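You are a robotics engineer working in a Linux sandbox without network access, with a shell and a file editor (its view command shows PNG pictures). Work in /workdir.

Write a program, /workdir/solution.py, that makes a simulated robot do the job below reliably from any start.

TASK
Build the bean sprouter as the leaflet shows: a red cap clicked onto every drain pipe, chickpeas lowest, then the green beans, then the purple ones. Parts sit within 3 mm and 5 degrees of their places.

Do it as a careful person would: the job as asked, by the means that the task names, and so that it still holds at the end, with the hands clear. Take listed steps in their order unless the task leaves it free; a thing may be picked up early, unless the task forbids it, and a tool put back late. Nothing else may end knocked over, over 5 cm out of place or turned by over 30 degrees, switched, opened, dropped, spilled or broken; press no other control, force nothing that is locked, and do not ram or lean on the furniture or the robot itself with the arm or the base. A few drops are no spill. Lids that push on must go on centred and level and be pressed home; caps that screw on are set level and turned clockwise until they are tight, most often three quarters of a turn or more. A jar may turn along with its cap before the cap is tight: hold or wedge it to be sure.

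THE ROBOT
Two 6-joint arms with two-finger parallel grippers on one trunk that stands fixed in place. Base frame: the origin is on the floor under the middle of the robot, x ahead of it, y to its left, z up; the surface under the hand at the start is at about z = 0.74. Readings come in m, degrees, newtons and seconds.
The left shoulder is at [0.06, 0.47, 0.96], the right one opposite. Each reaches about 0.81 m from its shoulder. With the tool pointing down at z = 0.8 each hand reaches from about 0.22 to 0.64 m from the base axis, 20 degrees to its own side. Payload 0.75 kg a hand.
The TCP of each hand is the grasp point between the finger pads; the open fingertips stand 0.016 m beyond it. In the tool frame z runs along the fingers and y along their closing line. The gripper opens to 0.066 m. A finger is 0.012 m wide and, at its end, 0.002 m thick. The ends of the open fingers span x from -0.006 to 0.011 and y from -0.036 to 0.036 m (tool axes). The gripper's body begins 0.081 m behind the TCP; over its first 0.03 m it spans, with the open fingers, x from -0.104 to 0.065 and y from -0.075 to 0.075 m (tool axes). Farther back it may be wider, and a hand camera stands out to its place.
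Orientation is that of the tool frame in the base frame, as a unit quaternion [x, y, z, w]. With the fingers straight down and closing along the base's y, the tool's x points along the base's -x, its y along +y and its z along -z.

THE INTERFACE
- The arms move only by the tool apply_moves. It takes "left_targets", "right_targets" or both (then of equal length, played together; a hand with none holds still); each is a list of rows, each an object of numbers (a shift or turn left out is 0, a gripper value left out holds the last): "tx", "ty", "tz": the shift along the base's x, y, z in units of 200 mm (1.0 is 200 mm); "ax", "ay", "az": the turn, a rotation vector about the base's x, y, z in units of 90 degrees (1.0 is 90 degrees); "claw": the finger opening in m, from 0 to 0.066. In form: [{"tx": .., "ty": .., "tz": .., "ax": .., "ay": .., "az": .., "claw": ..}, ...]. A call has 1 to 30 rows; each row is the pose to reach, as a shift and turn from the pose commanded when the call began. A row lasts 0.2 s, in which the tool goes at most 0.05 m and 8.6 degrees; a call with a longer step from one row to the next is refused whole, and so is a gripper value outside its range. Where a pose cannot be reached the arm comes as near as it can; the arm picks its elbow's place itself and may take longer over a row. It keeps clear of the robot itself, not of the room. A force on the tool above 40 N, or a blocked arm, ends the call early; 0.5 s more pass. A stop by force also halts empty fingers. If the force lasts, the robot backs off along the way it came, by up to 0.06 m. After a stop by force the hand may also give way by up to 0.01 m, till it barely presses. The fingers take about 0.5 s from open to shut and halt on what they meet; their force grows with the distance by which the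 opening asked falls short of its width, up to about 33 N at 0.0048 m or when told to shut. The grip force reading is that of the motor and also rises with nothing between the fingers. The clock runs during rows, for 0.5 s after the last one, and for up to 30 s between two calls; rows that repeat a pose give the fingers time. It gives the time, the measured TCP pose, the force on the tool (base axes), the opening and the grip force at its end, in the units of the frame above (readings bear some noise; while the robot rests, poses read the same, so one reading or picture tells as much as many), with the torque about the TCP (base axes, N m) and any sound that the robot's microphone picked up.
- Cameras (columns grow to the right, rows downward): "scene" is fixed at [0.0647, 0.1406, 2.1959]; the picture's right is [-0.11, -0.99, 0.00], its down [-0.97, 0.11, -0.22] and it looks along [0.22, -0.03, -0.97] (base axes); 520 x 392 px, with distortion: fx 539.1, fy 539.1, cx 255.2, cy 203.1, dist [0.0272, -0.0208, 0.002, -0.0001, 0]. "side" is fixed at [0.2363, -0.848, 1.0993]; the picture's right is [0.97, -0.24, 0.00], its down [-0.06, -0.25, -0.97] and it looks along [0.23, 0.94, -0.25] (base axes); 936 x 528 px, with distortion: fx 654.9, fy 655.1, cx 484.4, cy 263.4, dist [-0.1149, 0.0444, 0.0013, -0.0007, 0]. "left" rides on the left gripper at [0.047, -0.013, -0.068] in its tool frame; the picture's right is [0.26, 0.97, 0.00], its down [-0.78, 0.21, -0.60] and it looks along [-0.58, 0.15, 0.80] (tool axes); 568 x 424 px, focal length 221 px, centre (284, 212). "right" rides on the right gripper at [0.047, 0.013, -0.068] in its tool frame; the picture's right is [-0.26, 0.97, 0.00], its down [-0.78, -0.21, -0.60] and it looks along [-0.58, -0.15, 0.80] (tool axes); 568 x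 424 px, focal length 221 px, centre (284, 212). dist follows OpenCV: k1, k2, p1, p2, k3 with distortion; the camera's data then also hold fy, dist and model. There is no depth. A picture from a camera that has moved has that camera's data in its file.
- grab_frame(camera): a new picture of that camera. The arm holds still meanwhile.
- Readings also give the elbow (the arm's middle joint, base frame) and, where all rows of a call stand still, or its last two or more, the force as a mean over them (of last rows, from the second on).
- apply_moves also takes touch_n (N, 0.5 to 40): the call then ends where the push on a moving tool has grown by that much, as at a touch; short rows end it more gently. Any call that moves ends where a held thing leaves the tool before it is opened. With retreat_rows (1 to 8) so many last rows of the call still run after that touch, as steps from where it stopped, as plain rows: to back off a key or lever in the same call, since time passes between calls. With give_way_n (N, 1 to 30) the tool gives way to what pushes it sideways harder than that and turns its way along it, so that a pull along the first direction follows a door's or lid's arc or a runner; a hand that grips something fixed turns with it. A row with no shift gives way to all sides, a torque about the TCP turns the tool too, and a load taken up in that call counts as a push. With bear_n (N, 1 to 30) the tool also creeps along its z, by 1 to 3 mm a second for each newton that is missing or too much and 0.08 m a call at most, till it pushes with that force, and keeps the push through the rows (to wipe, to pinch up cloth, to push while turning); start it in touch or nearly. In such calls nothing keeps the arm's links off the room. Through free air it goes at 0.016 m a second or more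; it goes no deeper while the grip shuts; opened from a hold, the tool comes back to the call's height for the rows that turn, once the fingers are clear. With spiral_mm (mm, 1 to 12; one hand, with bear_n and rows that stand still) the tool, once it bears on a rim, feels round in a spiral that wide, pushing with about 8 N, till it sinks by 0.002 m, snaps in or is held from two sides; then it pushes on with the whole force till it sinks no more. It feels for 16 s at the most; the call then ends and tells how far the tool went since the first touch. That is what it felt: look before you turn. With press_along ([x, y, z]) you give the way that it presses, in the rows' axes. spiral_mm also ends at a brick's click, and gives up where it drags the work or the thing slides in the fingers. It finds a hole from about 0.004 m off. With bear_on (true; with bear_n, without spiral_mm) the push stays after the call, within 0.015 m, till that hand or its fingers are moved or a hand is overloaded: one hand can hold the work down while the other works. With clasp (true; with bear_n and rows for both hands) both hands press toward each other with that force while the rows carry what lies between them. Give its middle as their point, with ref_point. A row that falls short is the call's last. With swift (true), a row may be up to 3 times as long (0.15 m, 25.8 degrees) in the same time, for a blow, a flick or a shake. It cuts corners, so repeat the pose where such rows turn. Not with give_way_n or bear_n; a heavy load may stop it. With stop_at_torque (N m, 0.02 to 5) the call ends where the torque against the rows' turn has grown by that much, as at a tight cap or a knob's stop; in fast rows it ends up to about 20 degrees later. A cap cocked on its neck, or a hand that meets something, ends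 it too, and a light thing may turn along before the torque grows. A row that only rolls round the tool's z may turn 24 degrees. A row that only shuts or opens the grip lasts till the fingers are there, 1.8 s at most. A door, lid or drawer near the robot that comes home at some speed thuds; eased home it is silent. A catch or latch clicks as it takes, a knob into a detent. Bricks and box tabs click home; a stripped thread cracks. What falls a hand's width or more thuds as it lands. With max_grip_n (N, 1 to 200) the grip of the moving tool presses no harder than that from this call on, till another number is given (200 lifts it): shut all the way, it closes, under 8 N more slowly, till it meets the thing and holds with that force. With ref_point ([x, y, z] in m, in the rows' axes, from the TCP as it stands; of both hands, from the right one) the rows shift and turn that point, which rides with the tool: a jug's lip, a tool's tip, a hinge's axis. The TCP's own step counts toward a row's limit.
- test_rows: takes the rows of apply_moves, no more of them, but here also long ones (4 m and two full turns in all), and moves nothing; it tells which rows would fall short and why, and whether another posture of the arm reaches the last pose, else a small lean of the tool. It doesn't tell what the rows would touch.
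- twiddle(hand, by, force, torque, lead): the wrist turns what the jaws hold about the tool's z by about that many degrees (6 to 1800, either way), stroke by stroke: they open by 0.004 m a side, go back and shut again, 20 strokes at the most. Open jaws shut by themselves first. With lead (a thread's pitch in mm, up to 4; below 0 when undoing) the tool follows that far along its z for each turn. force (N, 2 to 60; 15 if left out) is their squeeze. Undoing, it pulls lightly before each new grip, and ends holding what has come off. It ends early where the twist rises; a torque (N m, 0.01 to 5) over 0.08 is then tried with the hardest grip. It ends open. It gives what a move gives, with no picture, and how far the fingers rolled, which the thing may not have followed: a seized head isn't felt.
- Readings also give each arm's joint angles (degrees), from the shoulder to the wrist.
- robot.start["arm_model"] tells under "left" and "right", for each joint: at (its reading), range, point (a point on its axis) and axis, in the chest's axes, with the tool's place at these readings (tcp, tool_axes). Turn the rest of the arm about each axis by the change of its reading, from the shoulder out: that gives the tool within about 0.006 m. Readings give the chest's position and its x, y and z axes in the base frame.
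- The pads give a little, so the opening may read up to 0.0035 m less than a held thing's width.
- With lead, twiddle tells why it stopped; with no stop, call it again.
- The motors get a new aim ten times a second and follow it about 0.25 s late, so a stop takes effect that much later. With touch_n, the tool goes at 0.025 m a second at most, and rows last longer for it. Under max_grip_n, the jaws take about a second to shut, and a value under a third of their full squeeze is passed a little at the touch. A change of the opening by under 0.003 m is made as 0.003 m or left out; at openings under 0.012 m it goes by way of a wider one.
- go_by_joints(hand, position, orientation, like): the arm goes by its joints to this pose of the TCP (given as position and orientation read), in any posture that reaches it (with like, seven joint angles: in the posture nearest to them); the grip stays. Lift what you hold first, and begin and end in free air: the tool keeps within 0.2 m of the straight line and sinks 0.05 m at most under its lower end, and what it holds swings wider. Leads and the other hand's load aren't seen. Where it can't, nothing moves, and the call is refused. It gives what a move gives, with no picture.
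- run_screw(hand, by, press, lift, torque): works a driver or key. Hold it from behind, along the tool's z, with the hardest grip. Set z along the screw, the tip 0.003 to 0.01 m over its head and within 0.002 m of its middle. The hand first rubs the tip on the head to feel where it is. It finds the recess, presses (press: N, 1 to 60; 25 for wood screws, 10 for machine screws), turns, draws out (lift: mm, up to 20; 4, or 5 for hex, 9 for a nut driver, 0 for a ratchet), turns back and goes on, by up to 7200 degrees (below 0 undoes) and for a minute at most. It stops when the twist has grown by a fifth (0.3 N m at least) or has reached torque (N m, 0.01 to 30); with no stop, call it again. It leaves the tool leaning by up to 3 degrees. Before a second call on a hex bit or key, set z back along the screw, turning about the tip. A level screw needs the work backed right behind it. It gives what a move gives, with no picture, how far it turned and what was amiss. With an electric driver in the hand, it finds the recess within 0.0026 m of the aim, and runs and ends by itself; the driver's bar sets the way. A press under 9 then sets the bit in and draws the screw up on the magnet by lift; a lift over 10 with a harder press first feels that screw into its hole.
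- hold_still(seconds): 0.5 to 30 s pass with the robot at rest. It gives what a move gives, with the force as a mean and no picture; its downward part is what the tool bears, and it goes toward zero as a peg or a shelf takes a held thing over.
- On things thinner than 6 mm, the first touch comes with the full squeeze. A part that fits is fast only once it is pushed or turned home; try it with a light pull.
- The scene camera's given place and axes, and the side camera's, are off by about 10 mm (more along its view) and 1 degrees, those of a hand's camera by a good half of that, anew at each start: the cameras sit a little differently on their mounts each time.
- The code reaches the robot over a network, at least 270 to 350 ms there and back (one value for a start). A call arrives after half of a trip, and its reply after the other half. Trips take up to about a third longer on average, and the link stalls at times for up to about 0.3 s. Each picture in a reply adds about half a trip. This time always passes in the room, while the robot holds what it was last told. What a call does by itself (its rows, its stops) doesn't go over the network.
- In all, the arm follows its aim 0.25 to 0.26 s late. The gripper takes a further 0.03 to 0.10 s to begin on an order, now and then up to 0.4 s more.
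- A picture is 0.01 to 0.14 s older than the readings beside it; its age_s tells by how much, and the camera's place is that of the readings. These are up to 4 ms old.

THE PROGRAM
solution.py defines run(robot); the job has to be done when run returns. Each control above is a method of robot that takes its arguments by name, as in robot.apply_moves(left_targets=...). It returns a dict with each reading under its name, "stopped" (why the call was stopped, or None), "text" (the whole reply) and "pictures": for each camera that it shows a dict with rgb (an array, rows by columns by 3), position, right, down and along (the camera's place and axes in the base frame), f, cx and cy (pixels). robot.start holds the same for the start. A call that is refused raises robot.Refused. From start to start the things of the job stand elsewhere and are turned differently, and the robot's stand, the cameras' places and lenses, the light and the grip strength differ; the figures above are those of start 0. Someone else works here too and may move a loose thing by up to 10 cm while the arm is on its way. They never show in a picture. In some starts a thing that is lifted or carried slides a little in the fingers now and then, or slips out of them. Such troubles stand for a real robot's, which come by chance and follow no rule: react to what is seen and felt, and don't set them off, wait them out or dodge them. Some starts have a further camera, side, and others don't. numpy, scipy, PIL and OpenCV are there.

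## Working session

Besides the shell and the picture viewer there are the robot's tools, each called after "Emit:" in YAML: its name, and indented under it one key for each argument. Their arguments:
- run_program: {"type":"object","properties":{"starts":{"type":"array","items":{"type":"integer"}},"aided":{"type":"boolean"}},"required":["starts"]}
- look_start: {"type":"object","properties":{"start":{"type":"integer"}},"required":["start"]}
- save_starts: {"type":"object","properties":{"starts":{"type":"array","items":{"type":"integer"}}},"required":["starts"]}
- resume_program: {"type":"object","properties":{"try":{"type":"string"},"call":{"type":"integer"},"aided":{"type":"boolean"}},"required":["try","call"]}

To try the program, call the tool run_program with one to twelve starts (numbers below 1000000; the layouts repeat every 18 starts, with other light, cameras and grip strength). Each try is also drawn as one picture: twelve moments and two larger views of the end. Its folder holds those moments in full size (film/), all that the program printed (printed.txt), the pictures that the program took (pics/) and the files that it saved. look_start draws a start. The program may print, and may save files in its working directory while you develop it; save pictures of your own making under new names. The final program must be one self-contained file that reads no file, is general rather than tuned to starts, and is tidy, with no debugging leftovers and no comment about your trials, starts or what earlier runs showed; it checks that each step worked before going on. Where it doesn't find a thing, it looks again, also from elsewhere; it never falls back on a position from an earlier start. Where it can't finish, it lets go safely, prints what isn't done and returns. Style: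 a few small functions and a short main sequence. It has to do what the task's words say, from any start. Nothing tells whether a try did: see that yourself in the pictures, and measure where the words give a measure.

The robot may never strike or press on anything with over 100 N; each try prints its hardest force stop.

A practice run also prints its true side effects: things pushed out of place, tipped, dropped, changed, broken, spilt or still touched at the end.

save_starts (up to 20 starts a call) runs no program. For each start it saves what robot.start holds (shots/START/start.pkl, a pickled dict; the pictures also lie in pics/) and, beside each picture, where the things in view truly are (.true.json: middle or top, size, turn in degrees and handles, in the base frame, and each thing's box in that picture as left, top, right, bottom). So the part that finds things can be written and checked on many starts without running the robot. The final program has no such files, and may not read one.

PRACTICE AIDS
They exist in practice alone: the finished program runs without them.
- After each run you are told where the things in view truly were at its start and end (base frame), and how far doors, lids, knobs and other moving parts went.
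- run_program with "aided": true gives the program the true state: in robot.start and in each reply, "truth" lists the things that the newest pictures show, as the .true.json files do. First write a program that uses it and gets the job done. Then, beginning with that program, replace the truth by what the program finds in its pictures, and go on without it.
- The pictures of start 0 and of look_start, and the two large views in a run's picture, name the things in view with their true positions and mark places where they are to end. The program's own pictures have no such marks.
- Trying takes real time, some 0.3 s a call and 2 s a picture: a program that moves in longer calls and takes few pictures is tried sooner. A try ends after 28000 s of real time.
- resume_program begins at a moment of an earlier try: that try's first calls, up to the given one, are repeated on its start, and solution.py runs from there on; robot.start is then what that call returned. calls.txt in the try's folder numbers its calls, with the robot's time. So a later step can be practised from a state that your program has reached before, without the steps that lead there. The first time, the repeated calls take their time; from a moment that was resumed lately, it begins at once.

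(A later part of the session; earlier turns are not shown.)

```bash
cd /workdir && cat src/a_head* src/b_view*
```

```text
"""Builds the bean sprouter in the leaflet's order.

The scene camera finds the parts roughly. Each arm then learns its own errors by looking at them from many sides,
and measures every part from close by: before it is taken, in the fingers, and once it is in its place.
Lying caps are first stood on their mouths. A cap counts as done when it is heard to click.
"""
from contextlib import suppress
from dataclasses import dataclass, replace

import cv2
import numpy as np
from numpy.linalg import inv
from scipy import ndimage
from scipy.optimize import least_squares
from scipy.signal import fftconvolve
from scipy.spatial.transform import Rotation

MM = 0.001
DEG = np.pi / 180
X, Y, Z = np.eye(3)
SKEW = np.pad(np.cross(np.eye(3), np.eye(3)[:, None]), ((0, 0), (0, 1), (0, 1)))
TABLE, BOARD = 0.740, 0.752


class Failed(Exception):
    """A step that did not work out."""


class Turned(Failed):
    """A second look shows a part to lie another way round, so that the grasp has to be planned anew."""


# ---------------------------------------------------------------- geometry

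def norm(vector):
    return np.sqrt(np.einsum("...i,...i", vector, vector))


def unit(vector):
    return vector / (norm(vector)[..., None] + 1e-30)


def angle(a, b):
    return np.arctan2(norm(np.cross(a, b)), (a * b).sum(-1))


def shift(vector):
    """Poses (4 x 4) that shift by the given vectors."""
    pose = np.tile(np.eye(4), np.shape(vector)[:-1] + (1, 1))
    pose[..., :3, 3] = vector
    return pose


def turn(vector):
    """Poses that turn by the given rotation vectors."""
    by = norm(vector)[..., None, None]
    skew = np.tensordot(unit(np.asarray(vector)), SKEW, 1)
    return np.eye(4) + np.sin(by) * skew + (1 - np.cos(by)) * skew @ skew


def spin(axis, by):
    return turn(np.multiply.outer(by, axis))


def swing(a, b):
    """The smallest turn that takes direction a to direction b."""
    axis = np.cross(a, b)
    return spin(unit(axis) if norm(axis) > 1e-9 else X, angle(a, b))


def rotvec(pose):
    return Rotation.from_matrix(pose[..., :3, :3]).as_rotvec()


def origin(pose):
    return pose[..., :3, 3]


def carry(pose, points):
    """The points, moved by one pose or by each of many."""
    offset = origin(pose)[..., None, :] if pose.ndim > 2 else origin(pose)
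    return points @ np.swapaxes(pose[..., :3, :3], -1, -2) + offset


def product(*sets):
    """Every way of chaining one pose of each set."""
    poses = np.eye(4)[None]
    for more in sets:
        poses = (poses[:, None] @ np.reshape(more, (-1, 4, 4))).reshape(-1, 4, 4)
    return poses


def ring(count):
    return spin(Z, np.arange(count) * 2 * np.pi / count)


# ---------------------------------------------------------------- the parts

@dataclass
class Shape:
    """A round part in mm: circles (r, z) that show as edges, solid rings (r0, r1, z0, z1)
    and discs (r, z) with their tint (the logarithms of red and of blue over green)."""
    radius: float
    height: float
    circles: tuple
    solids: tuple
    tints: tuple = ()
    clear: bool = False
    rough: bool = False

    @property
    def contrast(self):
        return 3.0 if self.clear else 8.0


WHITE, WOOD = (0.01, -0.03), (0.22, -0.33)
RIMS = (56, 44), (53, 44), (56, 6.4), (53, 11.2), (48.7, 8.3), (48.6, 4.3)
WALLS = (53, 56, 7, 44), (49, 52, 0, 8), (0, 52, 0, 3), (0, 4, 0, 18)
PIPE_TOP, CAP_TOP = (3.4, 18), (6, 28)
SIEVE = 47.5, 28, ((46.3, 8), (47.9, 8), (48, 1), (15.1, 28), (10.4, 28)), ((0, 47.5, 0, 7), (0, 15, 0, 28))
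SHAPES = {
    "tank": Shape(56, 44, (*RIMS, PIPE_TOP), WALLS, ((45, 20, (-0.42, 0.25)),)),
    "green sieve": Shape(*SIEVE, ((45, 10, (-0.18, -0.44)),), rough=True),
    "purple sieve": Shape(*SIEVE, ((45, 10, (0.37, 0.06)),), rough=True),
    "lid": Shape(57, 36, ((57.4, 9), (13, 35)), ((0, 57, 6, 9), (0, 13, 22, 35)), ((55, 9, WHITE), (11, 35, WOOD))),
    "base": Shape(62, 45, ((57, 45), (53, 45), (53, 6), (62, 0)), ((53, 57, 0, 45),), ((45, 20, WHITE),)),
    "chickpea sieve": Shape(*SIEVE, ((45, 10, (0.17, -0.33)),), rough=True),
    "tier": Shape(56, 44, (*RIMS, (52, 6), PIPE_TOP), WALLS, clear=True),
    "cap": Shape(9, 24, ((9, 0), (9, 21), (6, 24)), ((0, 9, 0, 24),)),
}
BOWLS = "base", "tier", "tank"
SIEVES = "chickpea sieve", "green sieve", "purple sieve"


@dataclass(eq=False)
class Part:
    """A part's place: the middle of its foot (a cap's mouth) and its axis from there up."""
    kind: str
    foot: np.ndarray
    axis: np.ndarray
    quality: float = 0.0
    capped: bool = False

    @property
    def shape(self):
        shape = SHAPES[self.kind]
        return replace(shape, circles=shape.circles[:-1] + (CAP_TOP,)) if self.capped else shape

    @property
    def top(self):
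        return self.foot + self.axis * self.shape.height * MM

    @property
    def middle(self):
        return (self.foot + self.top) / 2

    @property
    def lean(self):
        return angle(self.axis, Z)

    @property
    def frame(self):
        """A pose at the foot with z along the axis and y level."""
        return shift(self.foot) @ spin(Z, np.arctan2(self.axis[1], self.axis[0])) @ spin(Y, self.lean)

    def moved(self, pose):
        return replace(self, foot=carry(pose, self.foot), axis=pose[:3, :3] @ self.axis)

    def onto(self, other):
        """The smallest move that takes this part to another's place."""
        return shift(other.middle) @ swing(self.axis, other.axis) @ shift(-self.middle)

    def outline(self, count):
        """Points on the part's circles, and the circles' directions there."""
        out = (swing(Z, self.axis) @ ring(count))[:, :3, 0]
        points = [self.foot + (r * out + z * self.axis) * MM for r, z in self.shape.circles]
        return np.array(points), np.cross(self.axis, out)

    def hides(self, points, eye):
        """Which of the points lie behind the part's opaque rings, as seen from the eye."""
        axes = self.frame[:3, :3]
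        start = (points - self.foot) @ axes / MM
        ray = (eye - points) @ axes / MM
        flat = ray[..., :2] / np.maximum(ray[..., 2:], 1e-6)
        nearest = start[..., 2] - (start[..., :2] * flat).sum(-1) / ((flat ** 2).sum(-1) + 1e-9)
        hidden = np.zeros(nearest.shape, bool)
        for r0, r1, z0, z1 in () if self.shape.clear else self.shape.solids:
            low = np.maximum(start[..., 2] + 1.0, z0)
            at = [norm(start[..., :2] + flat * (z - start[..., 2])[..., None])
                  for z in (low, np.full_like(low, z1), np.clip(nearest, low, z1))]
            hidden |= (low < z1) & (at[2] < r1 - 0.1) & (np.maximum(at[0], at[1]) > r0 + 0.1)
        return hidden

    def distance(self, points):
        """How far the points are from the part, at the least."""
        local = (points - self.foot) / MM
        z = local @ self.axis
        r = norm(local - z[..., None] * self.axis)
        return MM * np.min([np.maximum(np.maximum(r - r1, r0 - r if r0 else -r1), np.maximum(z - z1, z0 - z))
                            for r0, r1, z0, z1 in self.shape.solids], 0)


# ---------------------------------------------------------------- pictures

GOOD, FAIR = 0.45, 0.35


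def camera_pose(picture):
    pose = shift(picture["position"])
    pose[:3, :3] = Rotation.from_matrix(np.c_[picture["right"], picture["down"], picture["along"]]).as_matrix()
    return pose


class View:
    """A picture with its camera's pose; `free` marks what the fingers do not cover."""

    def __init__(self, picture, pose, joints=None):
        rgb = picture["rgb"]
        self.pose, self.joints = pose, joints
        self.focal = np.array([picture["f"], picture.get("fy", picture["f"])])
        self.centre = np.array([picture["cx"], picture["cy"]])
        if "dist" in picture:
            lens = np.r_[np.c_[np.diag(self.focal), self.centre], [Z]]
            rgb = cv2.undistort(rgb, lens, np.array(picture["dist"], float))
        self.rgb = rgb.astype(np.float32)
        smooth = cv2.GaussianBlur(self.rgb, (0, 0), 1.0)
        bright = smooth.max(2)
        dark = (bright < 0.33 * np.percentile(bright, 95)) & (np.ptp(smooth, axis=2) < 0.4 * bright + 8)
        dark = ndimage.binary_opening(np.pad(dark, 3, mode="edge"), iterations=2)[3:-3, 3:-3]
        labels, _ = ndimage.label(dark)
        fingers = dark & np.isin(labels, labels[-1])
        self.free = ~ndimage.binary_dilation(fingers, iterations=3, border_value=1)

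    @property
    def eye(self):
        return origin(self.pose)

    def pixels(self, local):
        return local[..., :2] / np.maximum(local[..., 2:], 1e-3) * self.focal + self.centre

    def project(self, points):
        return self.pixels((points - self.eye) @ self.pose[:3, :3])

    def on_level(self, pixel, z):
        """Where the ray through a pixel meets the level z."""
        ray = self.pose[:3, :3] @ np.r_[(pixel - self.centre) / self.focal, 1]
        return self.eye + ray * (z - self.eye[2]) / ray[2]

    def balanced(self):
        """Takes the colour cast off the picture, going by its pale patches."""
        bright = self.rgb.max(2)
        pale = (np.ptp(self.rgb, axis=2) < 0.25 * bright) & (bright > 120) & (bright < 250)
        white = np.median(self.rgb[pale], 0) if pale.any() else np.ones(3)
        self.rgb = self.rgb * np.float32(white[1] / white)
        return self

    def sees(self, pixels):
        return sample(self.free.astype(np.float32), pixels) > 0.99


def sample(image, pixels):
    pixels = np.clip(pixels, -9, 9999).astype(np.float32)
    return cv2.remap(image, pixels[..., 0], pixels[..., 1], cv2.INTER_LINEAR)


def edge_strips(view, pixels, normals, offsets, blur):
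    """How sharply the colour changes across each circle, at offsets along its normals."""
    count = len(pixels[0])
    across = pixels[..., None, :] + offsets[:, None] * normals[..., None, :]
    across = across.reshape(-1, len(offsets), 2)
    seen = view.sees(across).reshape(-1, count, len(offsets))
    colour = sample(cv2.GaussianBlur(view.rgb, (0, 0), blur), across).reshape(seen.shape + (3,))
    slope = np.gradient(colour, offsets, axis=2) * seen[..., None]
    slope = ndimage.uniform_filter1d(slope, 5, axis=1, mode="wrap")
    return (norm(slope) * seen).reshape(-1, len(offsets)), seen.reshape(-1, len(offsets))


class RoundFit:
    """A part's circles in a picture, under a change (three shifts, two turns) of its guessed place."""

    def __init__(self, view, guess, spread, held):
        self.view, self.guess, self.held = view, guess, held
        self.change, self.sigma = np.zeros(5), np.repeat(spread, (2, 1, 2))
        self.axes, self.rng = swing(Z, guess.axis)[:3, :3], np.random.default_rng(0)

    def posed(self, more=0):
        change, guess = self.change + more, self.guess
        axis = turn(self.axes[:, :2] @ change[3:])[:3, :3] @ guess.axis
        pivot = guess.shape.circles[0][1] * MM
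        return replace(guess, foot=guess.foot + self.axes @ change[:3] + (guess.axis - axis) * pivot, axis=axis)

    def linearised(self):
        """The circles' pixels, their normals, how a change moves them along those, and which of them show."""
        view, part = self.view, self.posed()
        points, along = part.outline(180)
        pixels = view.project(points)
        normals = unit(view.project(points + 1e-4 * along) - pixels)[..., ::-1] * [1, -1]
        moves = [view.project(self.posed(1e-5 * step).outline(180)[0]) - pixels for step in np.eye(5)]
        slopes = np.stack([(move * normals).sum(-1).ravel() * 1e5 for move in moves], 1)
        shown = ~part.hides(points, view.eye) & view.sees(pixels)
        if self.held is not None:
            shown &= ~self.held.hides(points, view.eye)
        return pixels, normals, slopes, shown.ravel()

    def best_try(self, strips, offsets, slopes, search):
        """Of random changes, ever closer around the best ones, that which puts the circles on the most edges."""
        tries = self.rng.normal(size=(4000, 5)) * search
        for shrink in 0.4 * 0.7 ** np.arange(6):
            columns = np.interp(tries @ slopes.T, offsets, np.arange(len(offsets))).round().astype(int)
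            score = strips[np.arange(len(strips)), columns].mean(1)
            best = tries[np.argsort(0.002 * (((self.change + tries) / self.sigma) ** 2).sum(1) - score)[:30]]
            tries = np.r_[best, np.repeat(best, 25, 0) + self.rng.normal(size=(750, 5)) * search * shrink]
        return best[0]

    def search(self):
        """Brings the circles within a few pixels of their edges; tells whether enough of them shows."""
        search, reach = self.sigma, np.inf
        while reach >= 3:
            pixels, normals, slopes, shown = self.linearised()
            if shown.sum() < 40:
                return False
            reach = max(np.median(norm(slopes[shown] * search)), 1.0)
            blur, offsets = max(reach / 8, 0.7), np.linspace(-3 * reach - 5, 3 * reach + 5, 121)
            strips, seen = edge_strips(self.view, pixels, normals, offsets, blur)
            strips = strips * blur / (strips * blur + self.guess.shape.contrast)
            strips = strips - ndimage.gaussian_filter1d(strips, (4 * blur + 2) / (offsets[1] - offsets[0]), axis=1)
            self.change += self.best_try((strips * seen)[shown][::3], offsets, slopes[shown][::3], search)
            search = np.minimum(search, 0.3 * reach / np.sqrt((slopes[shown] ** 2).mean(0)))
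        return True

    def polish(self):
        """Draws the circles onto the nearest edges; gives the share of them that lies on one."""
        offsets = np.linspace(-2, 2, 17)
        for _ in range(3):
            pixels, normals, slopes, shown = self.linearised()
            strips, _ = edge_strips(self.view, pixels, normals, offsets, 0.6)
            peak, strength = offsets[strips.argmax(1)], strips.max(1)
            weight = shown * (abs(peak) < 2) * strength / (strength + self.guess.shape.contrast)
            pull = weight / (1 + (peak / 0.8) ** 2) / 10
            system = (slopes.T * pull) @ slopes + np.diag(self.sigma ** -2)
            self.change += np.linalg.solve(system, slopes.T @ (pull * peak) - self.change / self.sigma ** 2)
        return (weight * (abs(peak) <= 1)).sum() / max(shown.sum(), 150)


def fit_round(view, guess, spread, held=None):
    """Fits a part's circles to the picture; spread is the guess's doubt (across, along, lean)."""
    fit = RoundFit(view, guess, spread, held)
    if not fit.search():
        return replace(guess, quality=0.0)
    quality = fit.polish()
    return replace(fit.posed(), quality=quality)


def top_view(view, grid, level):
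    """The picture laid flat on a level, and where it shows anything."""
    pixels = view.project(grid + level * Z)
    return sample(view.rgb, pixels), view.sees(pixels)


def flat_grid(low, high, step):
    xs, ys = np.meshgrid(np.arange(low[0], high[0], step), np.arange(low[1], high[1], step), indexing="ij")
    return np.stack([xs, ys, 0 * xs], -1)


def ring_scores(view, shape, grid, level, blur=1.3):
    """For each place of the grid, how well the shape's circles fit the edges around it."""
    step = norm(grid[0, 1] - grid[0, 0]) / MM
    offsets = np.arange(-int(70 / step), int(70 / step) + 1) * step
    around = offsets[:, None] + 1j * offsets
    scores = []
    for r, z in shape.circles:
        image, seen = top_view(view, grid, level + z * MM)
        dx, dy = np.gradient(cv2.GaussianBlur(image, (0, 0), blur), axis=(0, 1))
        edges = ((dx + 1j * dy) ** 2).sum(-1) * ndimage.binary_erosion(seen, iterations=2)
        kernel = np.exp(-((abs(around) - r) / (blur * step)) ** 2 - 2j * np.angle(around))
        edges /= abs(edges) + (shape.contrast / 2 / blur) ** 2
        scores.append(fftconvolve(edges, kernel, "same").real / abs(kernel).sum())
    return np.mean(scores, 0)


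def tint_scores(view, grid, level, radius, tint):
    """For each place of the grid, how near the colour around it is to a tint."""
    size = 2 * int(0.75 * radius / norm(grid[0, 1] - grid[0, 0])) + 1
    logs = np.log(top_view(view, grid, level)[0] + 5)
    return np.exp(-(norm(cv2.blur(logs[..., ::2] - logs[..., 1:2], (size, size)) - tint) / 0.28) ** 2)


def part_scores(view, shape, grid, level):
    """For each place of the grid, how well edges, colours and grain suit the shape standing there."""
    scores = ring_scores(view, shape, grid, level).clip(0)
    for r, z, tint in shape.tints:
        scores *= tint_scores(view, grid, level + z * MM, r * MM, tint)
    if shape.rough:
        corners = cv2.cornerMinEigenVal(np.log(top_view(view, grid, level + 10 * MM)[0][..., 1] + 5), 3)
        scores *= cv2.blur(np.minimum(np.sqrt(abs(corners)) / 0.02, 1), (27, 27))
    return scores


def peaks(scores, count, apart):
    """The places of the highest scores that lie apart."""
    rows, columns = np.nonzero(scores == ndimage.maximum_filter(scores, apart))
    best = np.argsort(-scores[rows, columns])[:count]
    return rows[best], columns[best]


def find_round(view, guess, within, lean):
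    """Looks for a round part that stands within some distance of the guess."""
    grid = flat_grid(guess.foot - within - 0.07, guess.foot + within + 0.07, 2 * MM)
    scores = part_scores(view, guess.shape, grid, guess.foot[2])
    scores[norm((grid - guess.foot)[..., :2]) > within] = -1
    fits = [fit_round(view, replace(guess, foot=spot + guess.foot * Z), (5 * MM, 8 * MM, lean))
            for spot in grid[peaks(scores, 3, 7)]]
    return max(fits, key=lambda fit: fit.quality)
```

```bash
cd /workdir && cat src/c_cap* src/d_survey* src/e_arm*
```

```text
# ---------------------------------------------------------------- caps in a picture

def redness(rgb):
    return rgb @ np.float32([1, -2.2, 1.2])


def red_spots(view, level):
    """The pixels at the middle of the compact red patches that are about as large as a cap."""
    smooth = cv2.GaussianBlur(view.rgb, (0, 0), 0.7)
    red = redness(smooth)
    labels, _ = ndimage.label((red > 0.2 * smooth[..., 0]) & (red > 20))
    spots = []
    for label, box in enumerate(ndimage.find_objects(labels), 1):
        patch = ndimage.binary_fill_holes(labels[box] == label)
        pixels = np.argwhere(patch)[:, ::-1] + [box[1].start, box[0].start]
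        pixel = pixels.mean(0)
        size = (view.on_level(pixel, level) - view.eye) @ view.pose[:3, 2] / MM / view.focal[0]
        r, g, b = np.median(smooth[box][patch], 0)
        compact = np.mean(norm(pixels - pixel) ** 2) < 0.3 * len(pixels)
        if size > 0 and 150 < len(pixels) * size ** 2 < 1100 and compact and g - b > -0.12 * (r - g):
            spots.append(pixel)
    return spots


def cap_edge(view, middle):
    """Points on the outline of the cap around a place."""
    size = view.focal[0] * MM / ((middle - view.eye) @ view.pose[:3, 2])
    steps = np.arange(3 * size, 22 * size, 0.25)
    rays = view.project(middle) + ring(90)[:, None, :2, 0] * steps[:, None]
    red = sample(redness(cv2.GaussianBlur(view.rgb, (0, 0), 0.6)), rays)
    fall = -ndimage.gaussian_filter1d(red, 2, axis=1, order=1)
    inside = np.cumsum(red < 0.2 * np.median(red[:, :8]), axis=1) < 8
    later = np.maximum.accumulate((red * inside)[:, ::-1], axis=1)[:, ::-1]
    edge = rays[np.arange(90), (fall * inside * (later <= red + 5)).argmax(1)]
    return edge[(edge > 1).all(1) & (edge < np.array(view.rgb.shape[1::-1]) - 2).all(1)]


def beyond_hull(points, edge):
    """How far the edge points lie outside the points' convex hull."""
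    points = points.reshape(-1, 2)
    hull = points[cv2.convexHull(points.astype(np.float32), returnPoints=False)[:, 0]]
    normals = unit(np.roll(hull, -1, 0) - hull)[:, ::-1] * [1, -1]
    return ((edge[:, None] - hull) * normals).sum(-1).max(1)


def fit_cap(view, edge, guess, spread):
    """Fits a cap's outline to edge points; spread is the guess's doubt (3 shifts, 2 turns in its frame).
    Seen from an end, the glossy wall mirrors the table, so the end's own outline counts as well."""
    facing = unit(view.eye - guess.middle) @ guess.axis
    outlines = [slice(3)] + [slice(1, 3) if facing > 0 else slice(1)] * int(abs(facing) > np.cos(30 * DEG))

    def posed(change):
        axis = (guess.frame @ turn(np.r_[change[3:], 0]))[:3, 2]
        return replace(guess, foot=guess.middle + change[:3] - axis * norm(guess.top - guess.middle), axis=axis)

    def misfit(values):
        circles = view.project(posed(values[:5] * spread).outline(32)[0])
        offs = np.array([beyond_hull(circles[some], edge) for some in outlines]) + 0.3 + 0.2 * values[5]
        off = offs[abs(offs).argmin(0), np.arange(len(edge))]
        return np.r_[1.5 * off / (1 + (off / 0.7) ** 2) ** 0.375, values]

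    fit = least_squares(misfit, np.zeros(6), max_nfev=25)
    cap = posed(fit.x[:5] * spread)
    return replace(cap, quality=float(np.mean(abs(fit.fun[:-6]) < 0.8)) - 0.01 * (fit.x ** 2).sum()), fit.cost


def hole_misfit(view, cap):
    """How badly the darkness of the end that faces the camera agrees with its being the mouth."""
    facing = unit(view.eye - cap.middle) @ cap.axis
    end = cap.top if facing > 0 else cap.foot
    red = cv2.GaussianBlur(view.rgb[..., 0], (0, 0), 1.0)
    around = view.project(end + (cap.frame @ ring(12))[:, :3, 0] * 5.7 * MM)
    dark = 1 - sample(red, view.project(end)[None, None]).item() / np.median(sample(red, around[None]))
    return np.clip(abs(facing) * 4 - 1, 0, 1) * np.clip((dark - 0.25) * np.sign(facing) * 8, -1, 1)


def resting_caps(view, pixel, edge, level):
    """The ways in which a cap seen at a pixel may rest on a level, each with its misfit."""
    axes = [Z, -Z] + list(ring(8)[:, :3, 0])
    for axis in axes:
        middle = view.on_level(pixel, level + (12 if axis[2] else 9) * MM)
        spread = np.r_[8 * MM, 8 * MM, 0.5 * MM, 0.3 * DEG if axis[2] else 40 * DEG, 0.3 * DEG]
        cap, misfit = fit_cap(view, edge, Part("cap", middle - axis * 12 * MM, axis), spread)
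        yield misfit + 12 * hole_misfit(view, cap), cap


def find_cap(view, guess, within, levels):
    """The cap nearest to a guess, or None. It rests on one of the levels.
    In doubt, it is on the guess's level and has not swapped its ends."""
    near = guess.middle
    spots = [view.on_level(pixel, near[2]) for pixel in red_spots(view, near[2])]
    for spot in sorted(spots, key=lambda spot: norm(spot - near)):
        edge = cap_edge(view, spot)
        if norm(spot - near) < within and len(edge) > 45:
            ways = [(misfit + 5 * (abs(level + 10 * MM - near[2]) > 6 * MM) + 3 * (cap.axis @ guess.axis < -0.7), cap)
                    for level in levels for misfit, cap in resting_caps(view, edge.mean(0), edge, level)]
            cap = min(ways, key=lambda way: way[0])[1]
            if cap.quality > GOOD:
                return cap
    return None


# ---------------------------------------------------------------- the table as a whole

AREA = flat_grid((0.18, -0.68), (0.78, 0.68), 2.5 * MM)
BOARD_HALF = np.array([0.1675, 0.145])


def find_boards(view):
    """The poses of the two rectangles of a board's size that cover the most wood."""
    turns = spin(Z, np.arange(-30, 30.1, 1.5) * DEG)
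    grids = [carry(shift(0.48 * X) @ pose, flat_grid((-0.4, -0.7), (0.4, 0.7), 2.5 * MM)) for pose in turns]
    wood = np.array([(tint_scores(view, grid, BOARD, 0, WOOD) - 0.6).clip(-0.1, 0.1) for grid in grids])
    wood = ndimage.uniform_filter(wood, np.r_[1, np.round(BOARD_HALF / (1.25 * MM)).astype(int) | 1])
    for _ in range(2):
        way, row, column = np.unravel_index(wood.argmax(), wood.shape)
        yield shift(grids[way][row, column]) @ turns[way]
        wood -= [norm(grid - grids[way][row, column]) < 0.25 for grid in grids]


def spot_parts(view, bench, kinds):
    """The parts of the given kinds that a picture of the whole table shows beside the stack."""
    parts, free = [], bench.likely(AREA) * ~bench.behind_stack(view, AREA)
    for kind, shape in list(SHAPES.items())[:-1]:
        scores = free * part_scores(view, shape, AREA, BOARD) if kind in kinds else 0
        scores *= np.where(bench.over_boards(AREA) < 0, 0.6, 1) if kind == "base" else 1
        for _ in range(kinds.count(kind)):
            for other in parts:
                scores *= norm((AREA - other.foot)[..., :2]) > (shape.radius + other.shape.radius - 8) * MM
            spot = AREA[np.unravel_index(scores.argmax(), scores.shape)]
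            if scores.max() > 0.05:
                parts.append(Part(kind, spot + bench.level(spot) * Z, Z, scores.max()))
    for pixel in red_spots(view, BOARD + 9 * MM) if "cap" in kinds else ():
        spot = view.on_level(pixel, BOARD + 9 * MM)
        if bench.likely(spot) > 0.3 and not bench.behind_stack(view, spot, 0):
            parts.append(Part("cap", spot + (bench.level(spot) - spot[2]) * Z, Z, bench.likely(spot)))
    return parts


# ---------------------------------------------------------------- the arms

UPPER, KINK, FOREARM, HAND = 0.30594, 11.31 * DEG, 0.3, 0.2
TIP, OPEN = 0.016, 0.066
SURE, UNSURE = 0.012, 0.03
LOWEST = np.array([-150, -98, 26, -170, 12, -170]) * DEG
HIGHEST = np.array([150, 66, 170, 170, 123, 170]) * DEG
STIFFNESS = np.array([5.5, 5.5, 5.5, 2.4, 2.4, 2.4]) / DEG


def forearm(heading, shoulder, elbow):
    """The wrist's pose from the shoulder, with x along the forearm."""
    return (spin(Z, heading) @ spin(Y, shoulder + KINK - np.pi / 2) @ shift(UPPER * X)
            @ spin(Y, elbow - KINK) @ shift(FOREARM * X))


def forward(joints):
    """Tool poses from the shoulder for joint angles."""
    heading, shoulder, elbow, roll, pitch, twist = np.moveaxis(joints, -1, 0)
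    return (forearm(heading, shoulder, elbow) @ spin(X, roll) @ spin(Y, pitch) @ spin(X, twist)
            @ spin(Y, np.pi / 2) @ shift(HAND * Z))


def backward(pose):
    """Joint angles for tool poses from the shoulder; out of reach, the elbow passes its limit."""
    x, y, z = np.moveaxis(origin(pose) - HAND * pose[..., :3, 2], -1, 0)
    bend = np.arccos(np.clip((x * x + y * y + z * z - UPPER ** 2 - FOREARM ** 2) / (2 * UPPER * FOREARM), -1, 0.98))
    shoulder = np.arctan2(np.hypot(x, y), z) - np.arctan2(FOREARM * np.sin(bend), UPPER + FOREARM * np.cos(bend))
    arm = np.arctan2(y, x), shoulder - KINK, bend + KINK
    m = np.swapaxes(forearm(*arm), -1, -2)[..., :3, :3] @ (pose @ spin(Y, -np.pi / 2))[..., :3, :3]
    return np.stack(arm + (np.arctan2(m[..., 1, 0], -m[..., 2, 0]), np.arccos(np.clip(m[..., 0, 0], -1, 1)),
                           np.arctan2(m[..., 0, 1], m[..., 0, 2])), -1)


def slack(joints):
    """How far the joints stay from their limits."""
    return np.minimum(joints - LOWEST, HIGHEST - joints).min(-1)


def softness(joints):
    """How far the joints sag below their commands, and how far friction holds them back."""
    load = 1.03 * np.sin(joints[..., 1:2] + KINK) + 0.85 * np.sin(joints[..., 1:2] + joints[..., 2:3])
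    load = load * np.eye(6)[1]
    return (load + [0, 0, 0.35, 0, 0, 0]) * DEG, (0.48 * load + [0.11, 0.48, 0.36, 0.1, 0.2, 0.15]) * DEG


def between(start, end, count):
    """Poses on the straight way from one to another."""
    share = np.arange(1, count + 1)[:, None] / count
    poses = turn(share * rotvec(end @ inv(start))) @ start
    poses[:, :3, 3] = origin(start) + share * (origin(end) - origin(start))
    return poses


class Arm:
    """One arm. Its `flaws` are the errors of its joints' zeros, camera mount and footing,
    and `doubt` is the room it leaves for not knowing them well.
    `held` is the part in its fingers, in the tool's frame, and `source` is the tool's pose as it took that part."""

    def __init__(self, robot, side):
        self.robot, self.side = robot, side
        self.sign = 1 if side == "left" else -1
        self.shoulder = np.round(robot.start["chest position"], 3) + robot.start["arm_model"][side]["point"][1]
        self.home = backward(shift([-0.04, -0.27 * self.sign, 0.09]) @ spin(Z, -95 * DEG * self.sign) @ spin(Y, np.pi))
        self.flaws, self.lag, self.doubt = np.zeros(15), np.zeros(6), UNSURE
        self.claw, self.held, self.source = OPEN, None, None
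        self.parked = self.snapped = False
        self.read(robot.start)
        self.aim = self.joints.copy()
        picture = robot.start["pictures"][side]
        self.mount = inv(shift(self.shoulder) @ forward(self.joints)) @ camera_pose(picture)
        self.views = [View(picture, self.camera(self.joints))] * 2

    def read(self, reply):
        turned = turn(Rotation.from_quat(reply[self.side + "_orientation"]).as_rotvec())
        self.joints = backward(shift(reply[self.side + "_position"] - self.shoulder) @ turned)
        self.width = reply[self.side + "_gripper_width"]
        self.reply = reply

    def tool(self, joints, flaws=None):
        flaws = self.flaws if flaws is None else flaws
        return shift(self.shoulder + flaws[12:]) @ forward(joints + flaws[:6])

    def lens(self, flaws):
        return shift(flaws[6:9]) @ self.mount @ turn(flaws[9:12])

    def camera(self, joints, flaws=None):
        return self.tool(joints, flaws) @ self.lens(self.flaws if flaws is None else flaws)

    def solve(self, pose):
        return backward(shift(-self.shoulder - self.flaws[12:]) @ pose) - self.flaws[:6]

    @property
    def pose(self):
        return self.tool(self.joints)

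    def reach(self, points):
        """How far the points are from the shoulder, seen from above."""
        return norm((points - self.shoulder)[..., :2])

    def look(self):
        """A new picture; it is also kept to know what the open or the holding fingers cover."""
        picture = self.robot.grab_frame(camera=self.side)["pictures"][self.side]
        view = View(picture, self.camera(self.joints), self.joints)
        if self.held or self.claw == OPEN:
            self.views[bool(self.held)] = view
        return view

    def play(self, aims, **options):
        """Commands the joint angles one after the other; tells whether nothing stopped the arm."""
        rows = []
        for start, end in zip(np.r_[[self.aim], aims], aims):
            poses = forward(np.linspace(start, end, 11))
            steps = inv(poses[:-1]) @ poses[1:]
            stride = 0.025 if self.held else 0.045
            count = int(10 * max(norm(origin(steps)).max() / stride, norm(rotvec(steps)).max() / (8 * DEG))) + 1
            rows.extend(np.linspace(start, end, count + 1)[1:])
        self.parked = False
        for batch in np.array_split(rows, len(rows) // 22 + 1):
            start, poses = forward(self.aim), forward(batch)
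            moves = np.c_[(origin(poses) - origin(start)) / 0.2, rotvec(poses @ inv(start)) / (90 * DEG)]
            targets = [dict(zip(("tx", "ty", "tz", "ax", "ay", "az"), move), claw=float(self.claw))
                       for move in moves.tolist()]
            self.read(self.robot.apply_moves(**{self.side + "_targets": targets}, **options))
            self.snapped |= "snap" in str(self.reply.get("heard"))
            self.aim = self.joints.copy() if self.reply["stopped"] else batch[-1]
            if self.reply["stopped"]:
                return False
        return True

    def follow(self, path, learn=True):
        """Goes along a path of joint angles, leading each joint by what its friction holds back."""
        sag, friction = softness(path)
        way = np.clip(np.diff(np.r_[[self.joints], path], axis=0) * max(len(path), 4) / (0.2 * DEG), -1, 1)
        aims = path - sag - self.lag
        led = aims + way * friction
        if not self.play(np.r_[led, [led[-1], led[-1], aims[-1]]]):
            raise Failed(f"the {self.side} arm was stopped: {self.reply['stopped']}")
        if learn:
            self.lag = self.lag + 0.5 * (self.joints - path[-1]) * (abs(way[-1]) == 1)

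    def slide(self, goal, step=0.012, learn=True):
        """Goes straight to a pose."""
        way = inv(self.pose) @ goal
        count = int(max(norm(origin(way)) / step, norm(rotvec(way)) / (5 * DEG))) + 1
        path = self.solve(between(self.pose, goal, count))
        if slack(path).min() < min(slack(self.joints), 0) - 3 * DEG:
            raise Failed("the way is out of reach")
        self.follow(path, learn)

    def settle(self, goal, within):
        """Corrects the tool's pose until it rests near the goal; its height matters less."""
        for _ in range(5):
            miss = norm((origin(self.pose) - origin(goal)) * [1, 1, 0.6]), norm(rotvec(inv(goal) @ self.pose)) * 0.06
            if max(miss) < within:
                return
            self.slide(goal)

    def nestle(self, goal, wobble, turns=5):
        """Goes slowly to a pose while the wrist circles, in the end ever more narrowly."""
        share = np.linspace(0, 1, 8 * turns + 1)[1:, None]
        path = self.joints + np.minimum(share / 0.7, 1) * (self.solve(goal) - self.joints)
        width = wobble * np.minimum(share * 10, 2 - 2 * share).clip(0, 1)
        path[:, 3:5] += width * np.sin(2 * np.pi * turns * share + [0, 1.6])
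        self.follow(path, learn=False)
        self.lag = self.lag + np.clip((self.joints - path[-1]) / 2, -0.15 * DEG, 0.15 * DEG)

    def short_of(self, spot):
        """The shift that would bring the held part to a spot without lifting it."""
        return np.minimum(spot - carry(self.pose, self.held.foot), [np.inf, np.inf, 0])

    def swung(self, spot):
        """The pose in which the held part is at a spot, moved sideways by the wrist, which has the least friction."""
        steps, way = 1e-6 * np.eye(6)[3:5], self.short_of(spot)
        moves = (self.tool(self.joints + steps) - self.pose)[:, :2] @ np.r_[self.held.foot, 1]
        return shift(way * Z) @ self.tool(self.joints + way[:2] @ inv(moves) @ steps)

    def press(self, goal, forces):
        """Pushes straight down at a pose with one force after the other, until there is a click."""
        joints = self.solve(goal)
        levers = (forward(joints + 1e-6 * np.eye(6)) - forward(joints))[:, 2, 3] / 1e-6
        sag, friction = softness(joints)
        for force in forces:
            if self.snapped:
                return
            lead = -levers * force / STIFFNESS - np.clip(levers / 0.05, -1, 1) * friction
            self.play(joints - sag - self.lag + np.outer([0.3, 0.5, 0.7, 0.85, 1, 1, 1, 0.5, 0], lead))

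    def grip(self, opening):
        self.claw = opening
        self.play(np.array([self.aim] * 4))

    def park(self):
        """Swings the empty hand back over the robot, out of the scene camera's view."""
        pose = forward(self.home)
        like = np.insert(self.home * [-self.sign, 1, 1, -self.sign, 1, -self.sign], 2, 0) / DEG
        self.read(self.robot.go_by_joints(
            hand=self.side, position=(self.shoulder + origin(pose)).tolist(),
            orientation=Rotation.from_matrix(pose[:3, :3]).as_quat().tolist(), like=like.tolist()))
        self.aim, self.lag, self.parked = self.home, np.zeros(6), True
```

```bash
cd /workdir && cat src/f_plan* src/g_look*
```

```text
# ---------------------------------------------------------------- planning

LEAFLET, TRUNK = 0.67, (0.175, 0.84)
CLUTTER = BOARD + 0.044
LIFT = 0.06
WORST = 7.0
PEGS = np.array([[-0.145, 0.08, 0], [-0.145, -0.08, 0]])


def block(counts, near, far):
    """Points that fill a block between two rectangles (z, x0, x1, y0, y1), in mm."""
    u, v, w = (share.ravel() for share in np.meshgrid(*(np.linspace(0, 1, n) for n in counts)))
    z, x0, x1, y0, y1 = (np.array(near) + w[:, None] * np.subtract(far, near)).T
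    return np.c_[x0 + u * (x1 - x0), y0 + v * (y1 - y0), z] * MM


FINGER = np.r_[block((3, 2, 10), (16, -6, 6, 0, 2), (-42, -27, 27, 0, 26)),
               block((3, 2, 2), (-57, -27, 27, 0, 30), (-72, -27, 27, 0, 30))]
BODY = np.r_[block((4, 8, 2), (-72, -22, 22, -75, 75), (-98, -33, 33, -75, 75)),
             block((2, 4, 2), (-70, 45, 65, -30, 30), (-95, 45, 65, -30, 30)),
             block((5, 3, 2), (-95, -105, -35, -22, 22), (-138, -112, -35, -22, 22)),
             block((3, 3, 4), (-125, -40, 40, -40, 40), (-235, -40, 40, -40, 40))]


def hand_points(opening, held=None):
    """The hand and what it holds as points in the tool frame, each with the room it needs."""
    finger = FINGER + opening / 2 * Y
    points = np.r_[finger, finger * [1, -1, 1], BODY]
    room = np.interp(-points[:, 2], [-TIP, 0.07], [1 * MM, 8 * MM])
    if held:
        rim = held.outline(16)[0].reshape(-1, 3)
        return np.r_[points, rim], np.r_[room, np.full(len(rim), 5 * MM)]
    return points, room


def outside(board, points):
    """How far the points lie outside a board's outline, seen from above."""
    return (abs(carry(inv(board), points)[..., :2]) - BOARD_HALF).max(-1)


class Bench:
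    """The arms, and what is known to stand on the table: boards, loose parts and the stack.
    The base stands at `anchor`, and the play between the bowls lets the stack's top be off by `sway`.
    Within a step, `attempt` counts the fresh starts, `snags` are where fingertips did not get to,
    and `visited` is whether a part went over the stack."""

    def __init__(self, robot):
        self.robot, self.arms = robot, [Arm(robot, "left"), Arm(robot, "right")]
        self.scene_flaws = np.zeros(6)
        self.boards, self.loose, self.stack = [], [], []
        self.anchor, self.sway = np.zeros((2, 3))
        self.attempt, self.snags, self.visited = 0, [], False

    @property
    def pegs(self):
        return np.concatenate([carry(board, PEGS) for board in self.boards]) * [1, 1, 0] + (BOARD + 4 * MM) * Z

    @property
    def middle(self):
        """The point between the boards."""
        return origin(np.mean(self.boards, 0))

    @property
    def front(self):
        """Where the boards begin; the table's edge is not much nearer."""
        return self.middle[0] - BOARD_HALF[0]

    @property
    def bowl(self):
        """The uppermost bowl of the stack."""
        return [part for part in self.stack if part.kind in BOWLS][-1]

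    def nearest(self, part):
        return min(self.arms, key=lambda arm: arm.reach(part.foot))

    def other(self, arm):
        return self.arms[arm is self.arms[0]]

    def on_stack(self, part):
        return norm((part.foot - self.bowl.foot)[:2]) < 0.06

    def over_boards(self, points):
        return np.min([outside(board, points) for board in self.boards], 0)

    def level(self, points):
        return np.where(self.over_boards(points) < 0, BOARD, TABLE)

    def levels(self, point):
        """The levels on which a small thing at the point may rest."""
        if self.stack and norm((point - self.bowl.foot)[:2]) < 52 * MM:
            return self.bowl.foot[2] + np.array([4, 11]) * MM
        return [TABLE, BOARD] if abs(self.over_boards(point)) < 15 * MM else [self.level(point)]

    def likely(self, points):
        """How likely the job's things are at the points: on or between the boards, or not far off."""
        away = np.minimum(self.over_boards(points), outside(shift(self.middle), points)).clip(0)
        return np.exp(-(away / 0.15) ** 2 - ((points[..., 0] - self.middle[0]).clip(0) / 0.23) ** 12)

    def behind_stack(self, view, points, room=0.03):
        """Whether the stack covers the points in a picture, or comes within some room of them."""
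        covered = [norm((points - view.on_level(view.project(part.top), BOARD))[..., :2]) for part in self.stack]
        return np.min(covered + [norm(points) + 1], 0) < SHAPES["base"].radius * MM + room

    def gaps(self, points, skip=None, floor=TABLE):
        """The points' distances from the furniture (the first four rows) and from the parts near them."""
        x, y, z = np.moveaxis(points, -1, 0)
        gaps = [z - floor, np.maximum(self.over_boards(points), z - BOARD),
                LEAFLET + (z - TABLE) / 2 - x, np.maximum(x - TRUNK[0], z - TRUNK[1])]
        for part in self.loose + self.stack:
            near = (z < part.top[2] + 0.06) & (abs(x - part.foot[0]) < 0.11) & (abs(y - part.foot[1]) < 0.11)
            if part is not skip and near.any():
                gaps.append(np.full_like(z, 0.1))
                gaps[-1][near] = part.distance(points[near])
        return np.array(gaps)

    def crowding(self, poses, hand, skip=None, floor=TABLE):
        """A cost for the hand coming close to things at each pose, endless where it touches."""
        points = carry(poses, hand[0])
        gaps = (self.gaps(points, skip, floor) - hand[1]).min(-1)
        tips = points[:, hand[0][:, 2] > 0]
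        pegs = norm(tips[:, :, None] - self.pegs).min((1, 2)) - 9 * MM
        edges = np.where(tips[..., 2] < BOARD, self.over_boards(tips), 1).min(1) - 6 * MM
        near = np.exp(-np.r_[gaps[2:].clip(0), [1.5 * pegs, edges.clip(-6 * MM)]] / (6 * MM)).sum(0)
        near += sum(1.5 * (norm(tips - snag).min(1) < 4 * MM) for snag in self.snags)
        return np.where(gaps.min(0) > 0, near, np.inf)


def strain(arm, poses, lift=LIFT):
    """A cost for the arm nearing its joints' limits at the poses or above them, endless beyond the limits."""
    room = np.minimum(slack(arm.solve(poses)), slack(arm.solve(shift(lift * Z) @ poses)))
    return np.where(room > 0, np.exp(-abs(room) / (8 * DEG)), np.inf)


def choose(arm, bench, poses, costs, hand, skip=None, floor=TABLE, limit=WORST):
    """The least cost and its pose among those that the arm reaches from above, touching nothing."""
    lowest = (poses[:, 2, :3] @ hand[0].T - hand[1]).min(1) + poses[:, 2, 3]
    costs = costs + strain(arm, poses, LIFT * (floor == TABLE)) + 0.05 * norm(arm.solve(poses) - arm.joints)
    costs[lowest < np.maximum(floor, bench.level(origin(poses)))] = np.inf
    order, best = np.argsort(costs), (np.inf, None)
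    for batch in np.array_split(order, len(order) // 20 + 1)[:60]:
        if costs[batch[0]] >= limit:
            break
        totals = costs[batch] + bench.crowding(poses[batch], hand, skip, floor)
        if totals.min() < limit:
            limit, _ = best = totals.min(), poses[batch[totals.argmin()]]
    return best


def swing_over(arm, bench, goal):
    """Swings the hand to the joint angles, as high over the things as the way needs."""
    points, room = hand_points(arm.claw, arm.held)
    ends = arm.tool(np.array([arm.joints, goal]))
    for rise in np.arange(0, 0.3, 0.02):
        high = shift(np.outer(ends[:, 2, 3].min() + rise - ends[:, 2, 3], Z).clip(0)) @ ends
        high = arm.solve(high).clip(LOWEST, HIGHEST)
        gaps = bench.gaps(carry(arm.tool(np.linspace(*high, 30)), points), floor=CLUTTER) - room
        if np.delete(gaps, 2, 0).min() > arm.doubt:
            break
    path = np.r_[np.linspace(arm.joints, high[0], 3)[1:], np.linspace(high[1], goal, 3)]
    path = path[abs(np.diff(np.r_[[arm.joints], path], axis=0)).max(1) > 1e-6]
    if len(path):
        arm.follow(path)


def put_away(arm, bench):
    """Opens the hand and takes it up and out of the way."""
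    if not arm.parked:
        arm.claw = OPEN
        swing_over(arm, bench, arm.home)
        arm.park()


def travel(arm, bench, goal):
    """Takes the hand to a pose while the other arm is out of the way."""
    if goal is None:
        raise Failed(f"the {arm.side} arm has no way to get there")
    put_away(bench.other(arm), bench)
    swing_over(arm, bench, arm.solve(goal))


def downward(tilts):
    """Turns of the tool: fingers down, then tilted about their closing line."""
    return spin(Y, np.pi - np.array(tilts) * DEG)


LOOKS = product(ring(24), downward([-20, 0, 15, 30]))


def viewpoint(arm, bench, part, turns, costs, distance=0.16):
    """A pose with one of the given turns from which the hand's camera sees the part well."""
    view, lens = arm.views[bool(arm.held)], arm.lens(arm.flaws)
    across = flat_grid((-0.9, -0.7), (0.91, 0.3), 0.15).reshape(-1, 3)
    spots = carry(lens, np.concatenate([unit(across + Z) * distance * more for more in (1, 1.25, 1.6)]))
    far = np.repeat([0, 0.3, 0.8], len(across)) + 0.3 * np.tile(norm(across + 0.3 * Y), 3)
    poses = product(shift(part.middle), turns, shift(-spots))
    costs = np.add.outer(costs, far).ravel()
    fine = slack(arm.solve(poses)) > 0
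    poses, costs = poses[fine], costs[fine]
    if not len(poses):
        return None
    rim = part.outline(12)[0][:2].reshape(-1, 3)
    rim = part.middle + (rim - part.middle) * (1 + 10 / part.shape.radius)
    local = carry(inv(poses), rim)
    seen = view.sees(view.pixels(carry(inv(lens), local)))
    if arm.held:
        seen &= ~arm.held.hides(local, origin(lens))
    eyes = origin(poses @ lens)
    for other in bench.loose + bench.stack:
        if other is not part and norm(other.foot - part.foot) < 0.15:
            seen &= ~other.hides(part.top[None], eyes[:, None])
    slant = angle(eyes - part.middle, Z)
    costs = costs + 4 * (1 - seen.mean(1)) + (slant / (50 * DEG)) ** 4
    points, room = hand_points(arm.claw, arm.held)
    return choose(arm, bench, poses, costs, (points, room + arm.doubt), floor=CLUTTER)[1]


# ---------------------------------------------------------------- looking and calibrating

FLAWS = np.r_[[3 * DEG] * 6, [6 * MM] * 3, [0.6 * DEG] * 3, [10 * MM] * 3]
SCENE_FLAWS = np.r_[[12 * MM] * 3, [1 * DEG] * 3]
ATTITUDES = ((0, 0), (0, 25), (-80, 0), (80, 0), (40, 30), (-40, 30),
             (130, 15), (-130, 15), (0, -20), (0, 0), (60, 15), (-60, 15))


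def displacement(flaws):
    return shift(flaws[:3]) @ turn(flaws[3:])


def scene_view(bench):
    """A picture from the scene camera with both arms out of it."""
    for arm in bench.arms:
        put_away(arm, bench)
    picture = bench.robot.grab_frame(camera="scene")["pictures"]["scene"]
    return View(picture, camera_pose(picture) @ displacement(bench.scene_flaws)).balanced()


def sighting_misfit(arm, flaws, places, sightings):
    """How far the marks' places and upright axes are from where the arm saw them, in their usual errors."""
    marks, joints, ends = (np.array(column) for column in zip(*sightings))
    cameras = arm.camera(joints, flaws)
    middles, axes = np.einsum("nij,nkj->kni", cameras[:, :3, :3], ends)
    off = np.c_[(middles + origin(cameras) - places[marks]) / (0.6 * MM), axes[:, :2] / (0.5 * DEG)]
    return off * 0.16 / norm(ends[:, :1])


def adjust(bench, scene, spotted, places, sightings):
    """Fits the flaws of both arms and of the scene camera to the sightings; gives the marks' places."""
    usual = np.r_[FLAWS, FLAWS, SCENE_FLAWS, [50 * MM, 50 * MM, 1.5 * MM] * len(places)]

    def unpack(values):
        left, right, camera, moves = np.split(values * usual, [15, 30, 36])
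        return (left, right), camera, spotted + moves.reshape(-1, 3)

    def misfit(values):
        flaws, camera, places = unpack(values)
        offs = [scene.pixels(carry(inv(scene.pose @ displacement(camera)), places)) - scene.project(spotted)]
        offs += [sighting_misfit(arm, own, places, sightings[arm])
                 for arm, own in zip(bench.arms, flaws) if sightings[arm]]
        offs = [off / (1 + (off ** 2).mean(1, keepdims=True) / 4) ** 0.3 for off in offs]
        return np.concatenate([off.ravel() for off in offs] + [values])

    start = np.concatenate([arm.flaws for arm in bench.arms] + [bench.scene_flaws, (places - spotted).ravel()])
    flaws, bench.scene_flaws, places = unpack(least_squares(misfit, start / usual, ftol=1e-4).x)
    bench.arms[0].flaws, bench.arms[1].flaws = flaws
    return places


def sight(arm, bench, mark, attitude, within):
    """Fits a mark from a pose near the given yaw and tilt; gives the fit in the camera's frame, or None."""
    ahead = mark.foot - arm.shoulder
    wanted = spin(Z, np.arctan2(ahead[1], ahead[0]) + attitude[0] * DEG) @ downward(attitude[1])
    travel(arm, bench, viewpoint(arm, bench, mark, LOOKS, 1.5 * norm(rotvec(LOOKS @ inv(wanted))), 0.17))
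    view = arm.look()
    fit = find_round(view, mark, within, 6 * DEG)
    return fit.moved(inv(view.pose)) if fit.quality > GOOD else None


def calibrate(bench, scene):
    """Looks at opaque round parts from many sides to learn where the hands truly are; gives the parts it went by."""
    marks = [part for part in bench.loose if part.shape.tints]
    places = spotted = np.array([mark.middle for mark in marks])
    sightings = {arm: [] for arm in bench.arms}
    for arm, seen in sightings.items():
        near = np.argsort([arm.reach(mark.foot) - 0.2 * (mark.kind == "base") for mark in marks])[:3]
        for index, attitude in zip(np.resize(near, 30), ATTITUDES * 2):
            mark = marks[index].moved(shift(places[index] - spotted[index]))
            with suppress(Failed):
                fit = len(seen) < len(ATTITUDES) and sight(arm, bench, mark, attitude, 0.02 + 0.06 / (1 + len(seen)))
                if fit:
                    seen.append((index, arm.joints, [fit.middle, fit.axis]))
                    places = adjust(bench, scene, spotted, places, sightings)
        if len(seen) < 6 or np.percentile(norm(sighting_misfit(arm, arm.flaws, places, seen)[:, :3]), 70) > 4:
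            raise Failed(f"the {arm.side} camera's sightings are too few or do not agree")
        arm.doubt = SURE
    return [marks[index] for seen in sightings.values() for index, _, _ in seen]


def refit(arm, bench, part, within, lean, least=GOOD):
    """Fits the part in a new picture from where the hand is; tells whether it is there."""
    view = arm.look()
    if part.kind == "cap":
        fit = find_cap(view, part, within + 10 * MM, bench.levels(part.middle))
    elif within > 0.01:
        fit = find_round(view, part, within, lean)
    else:
        fit = fit_round(view, part, (within, 2 * MM + 25 * MM * lean, lean))
    if fit is None or fit.quality < least:
        return False
    part.foot, part.axis, part.quality = fit.foot, fit.axis, fit.quality
    return True


def locate(bench, part, within, arm=None, lean=7 * DEG, least=GOOD):
    """Looks at the part with a hand's camera, if need be from several sides; tells whether it is there.
    Each new attempt at a step begins from another side."""
    arm, side = arm or bench.nearest(part), spin(Z, 2.4 * bench.attempt)[:3, 0]
    arm.claw = arm.claw if arm.held else OPEN
    costs = 0.3 * (angle(LOOKS[:, :3, 2], -Z) + (bench.attempt > 0) * angle(LOOKS[:, :3, 0], side))
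    for distance in (0.13, 0.16) if part.kind == "cap" else (0.16, 0.2):
        travel(arm, bench, viewpoint(arm, bench, part, LOOKS, costs, distance))
        if refit(arm, bench, part, within, lean, least):
            return True
        costs = costs + (norm(rotvec(LOOKS @ inv(arm.pose))) < 60 * DEG)
    return False
```

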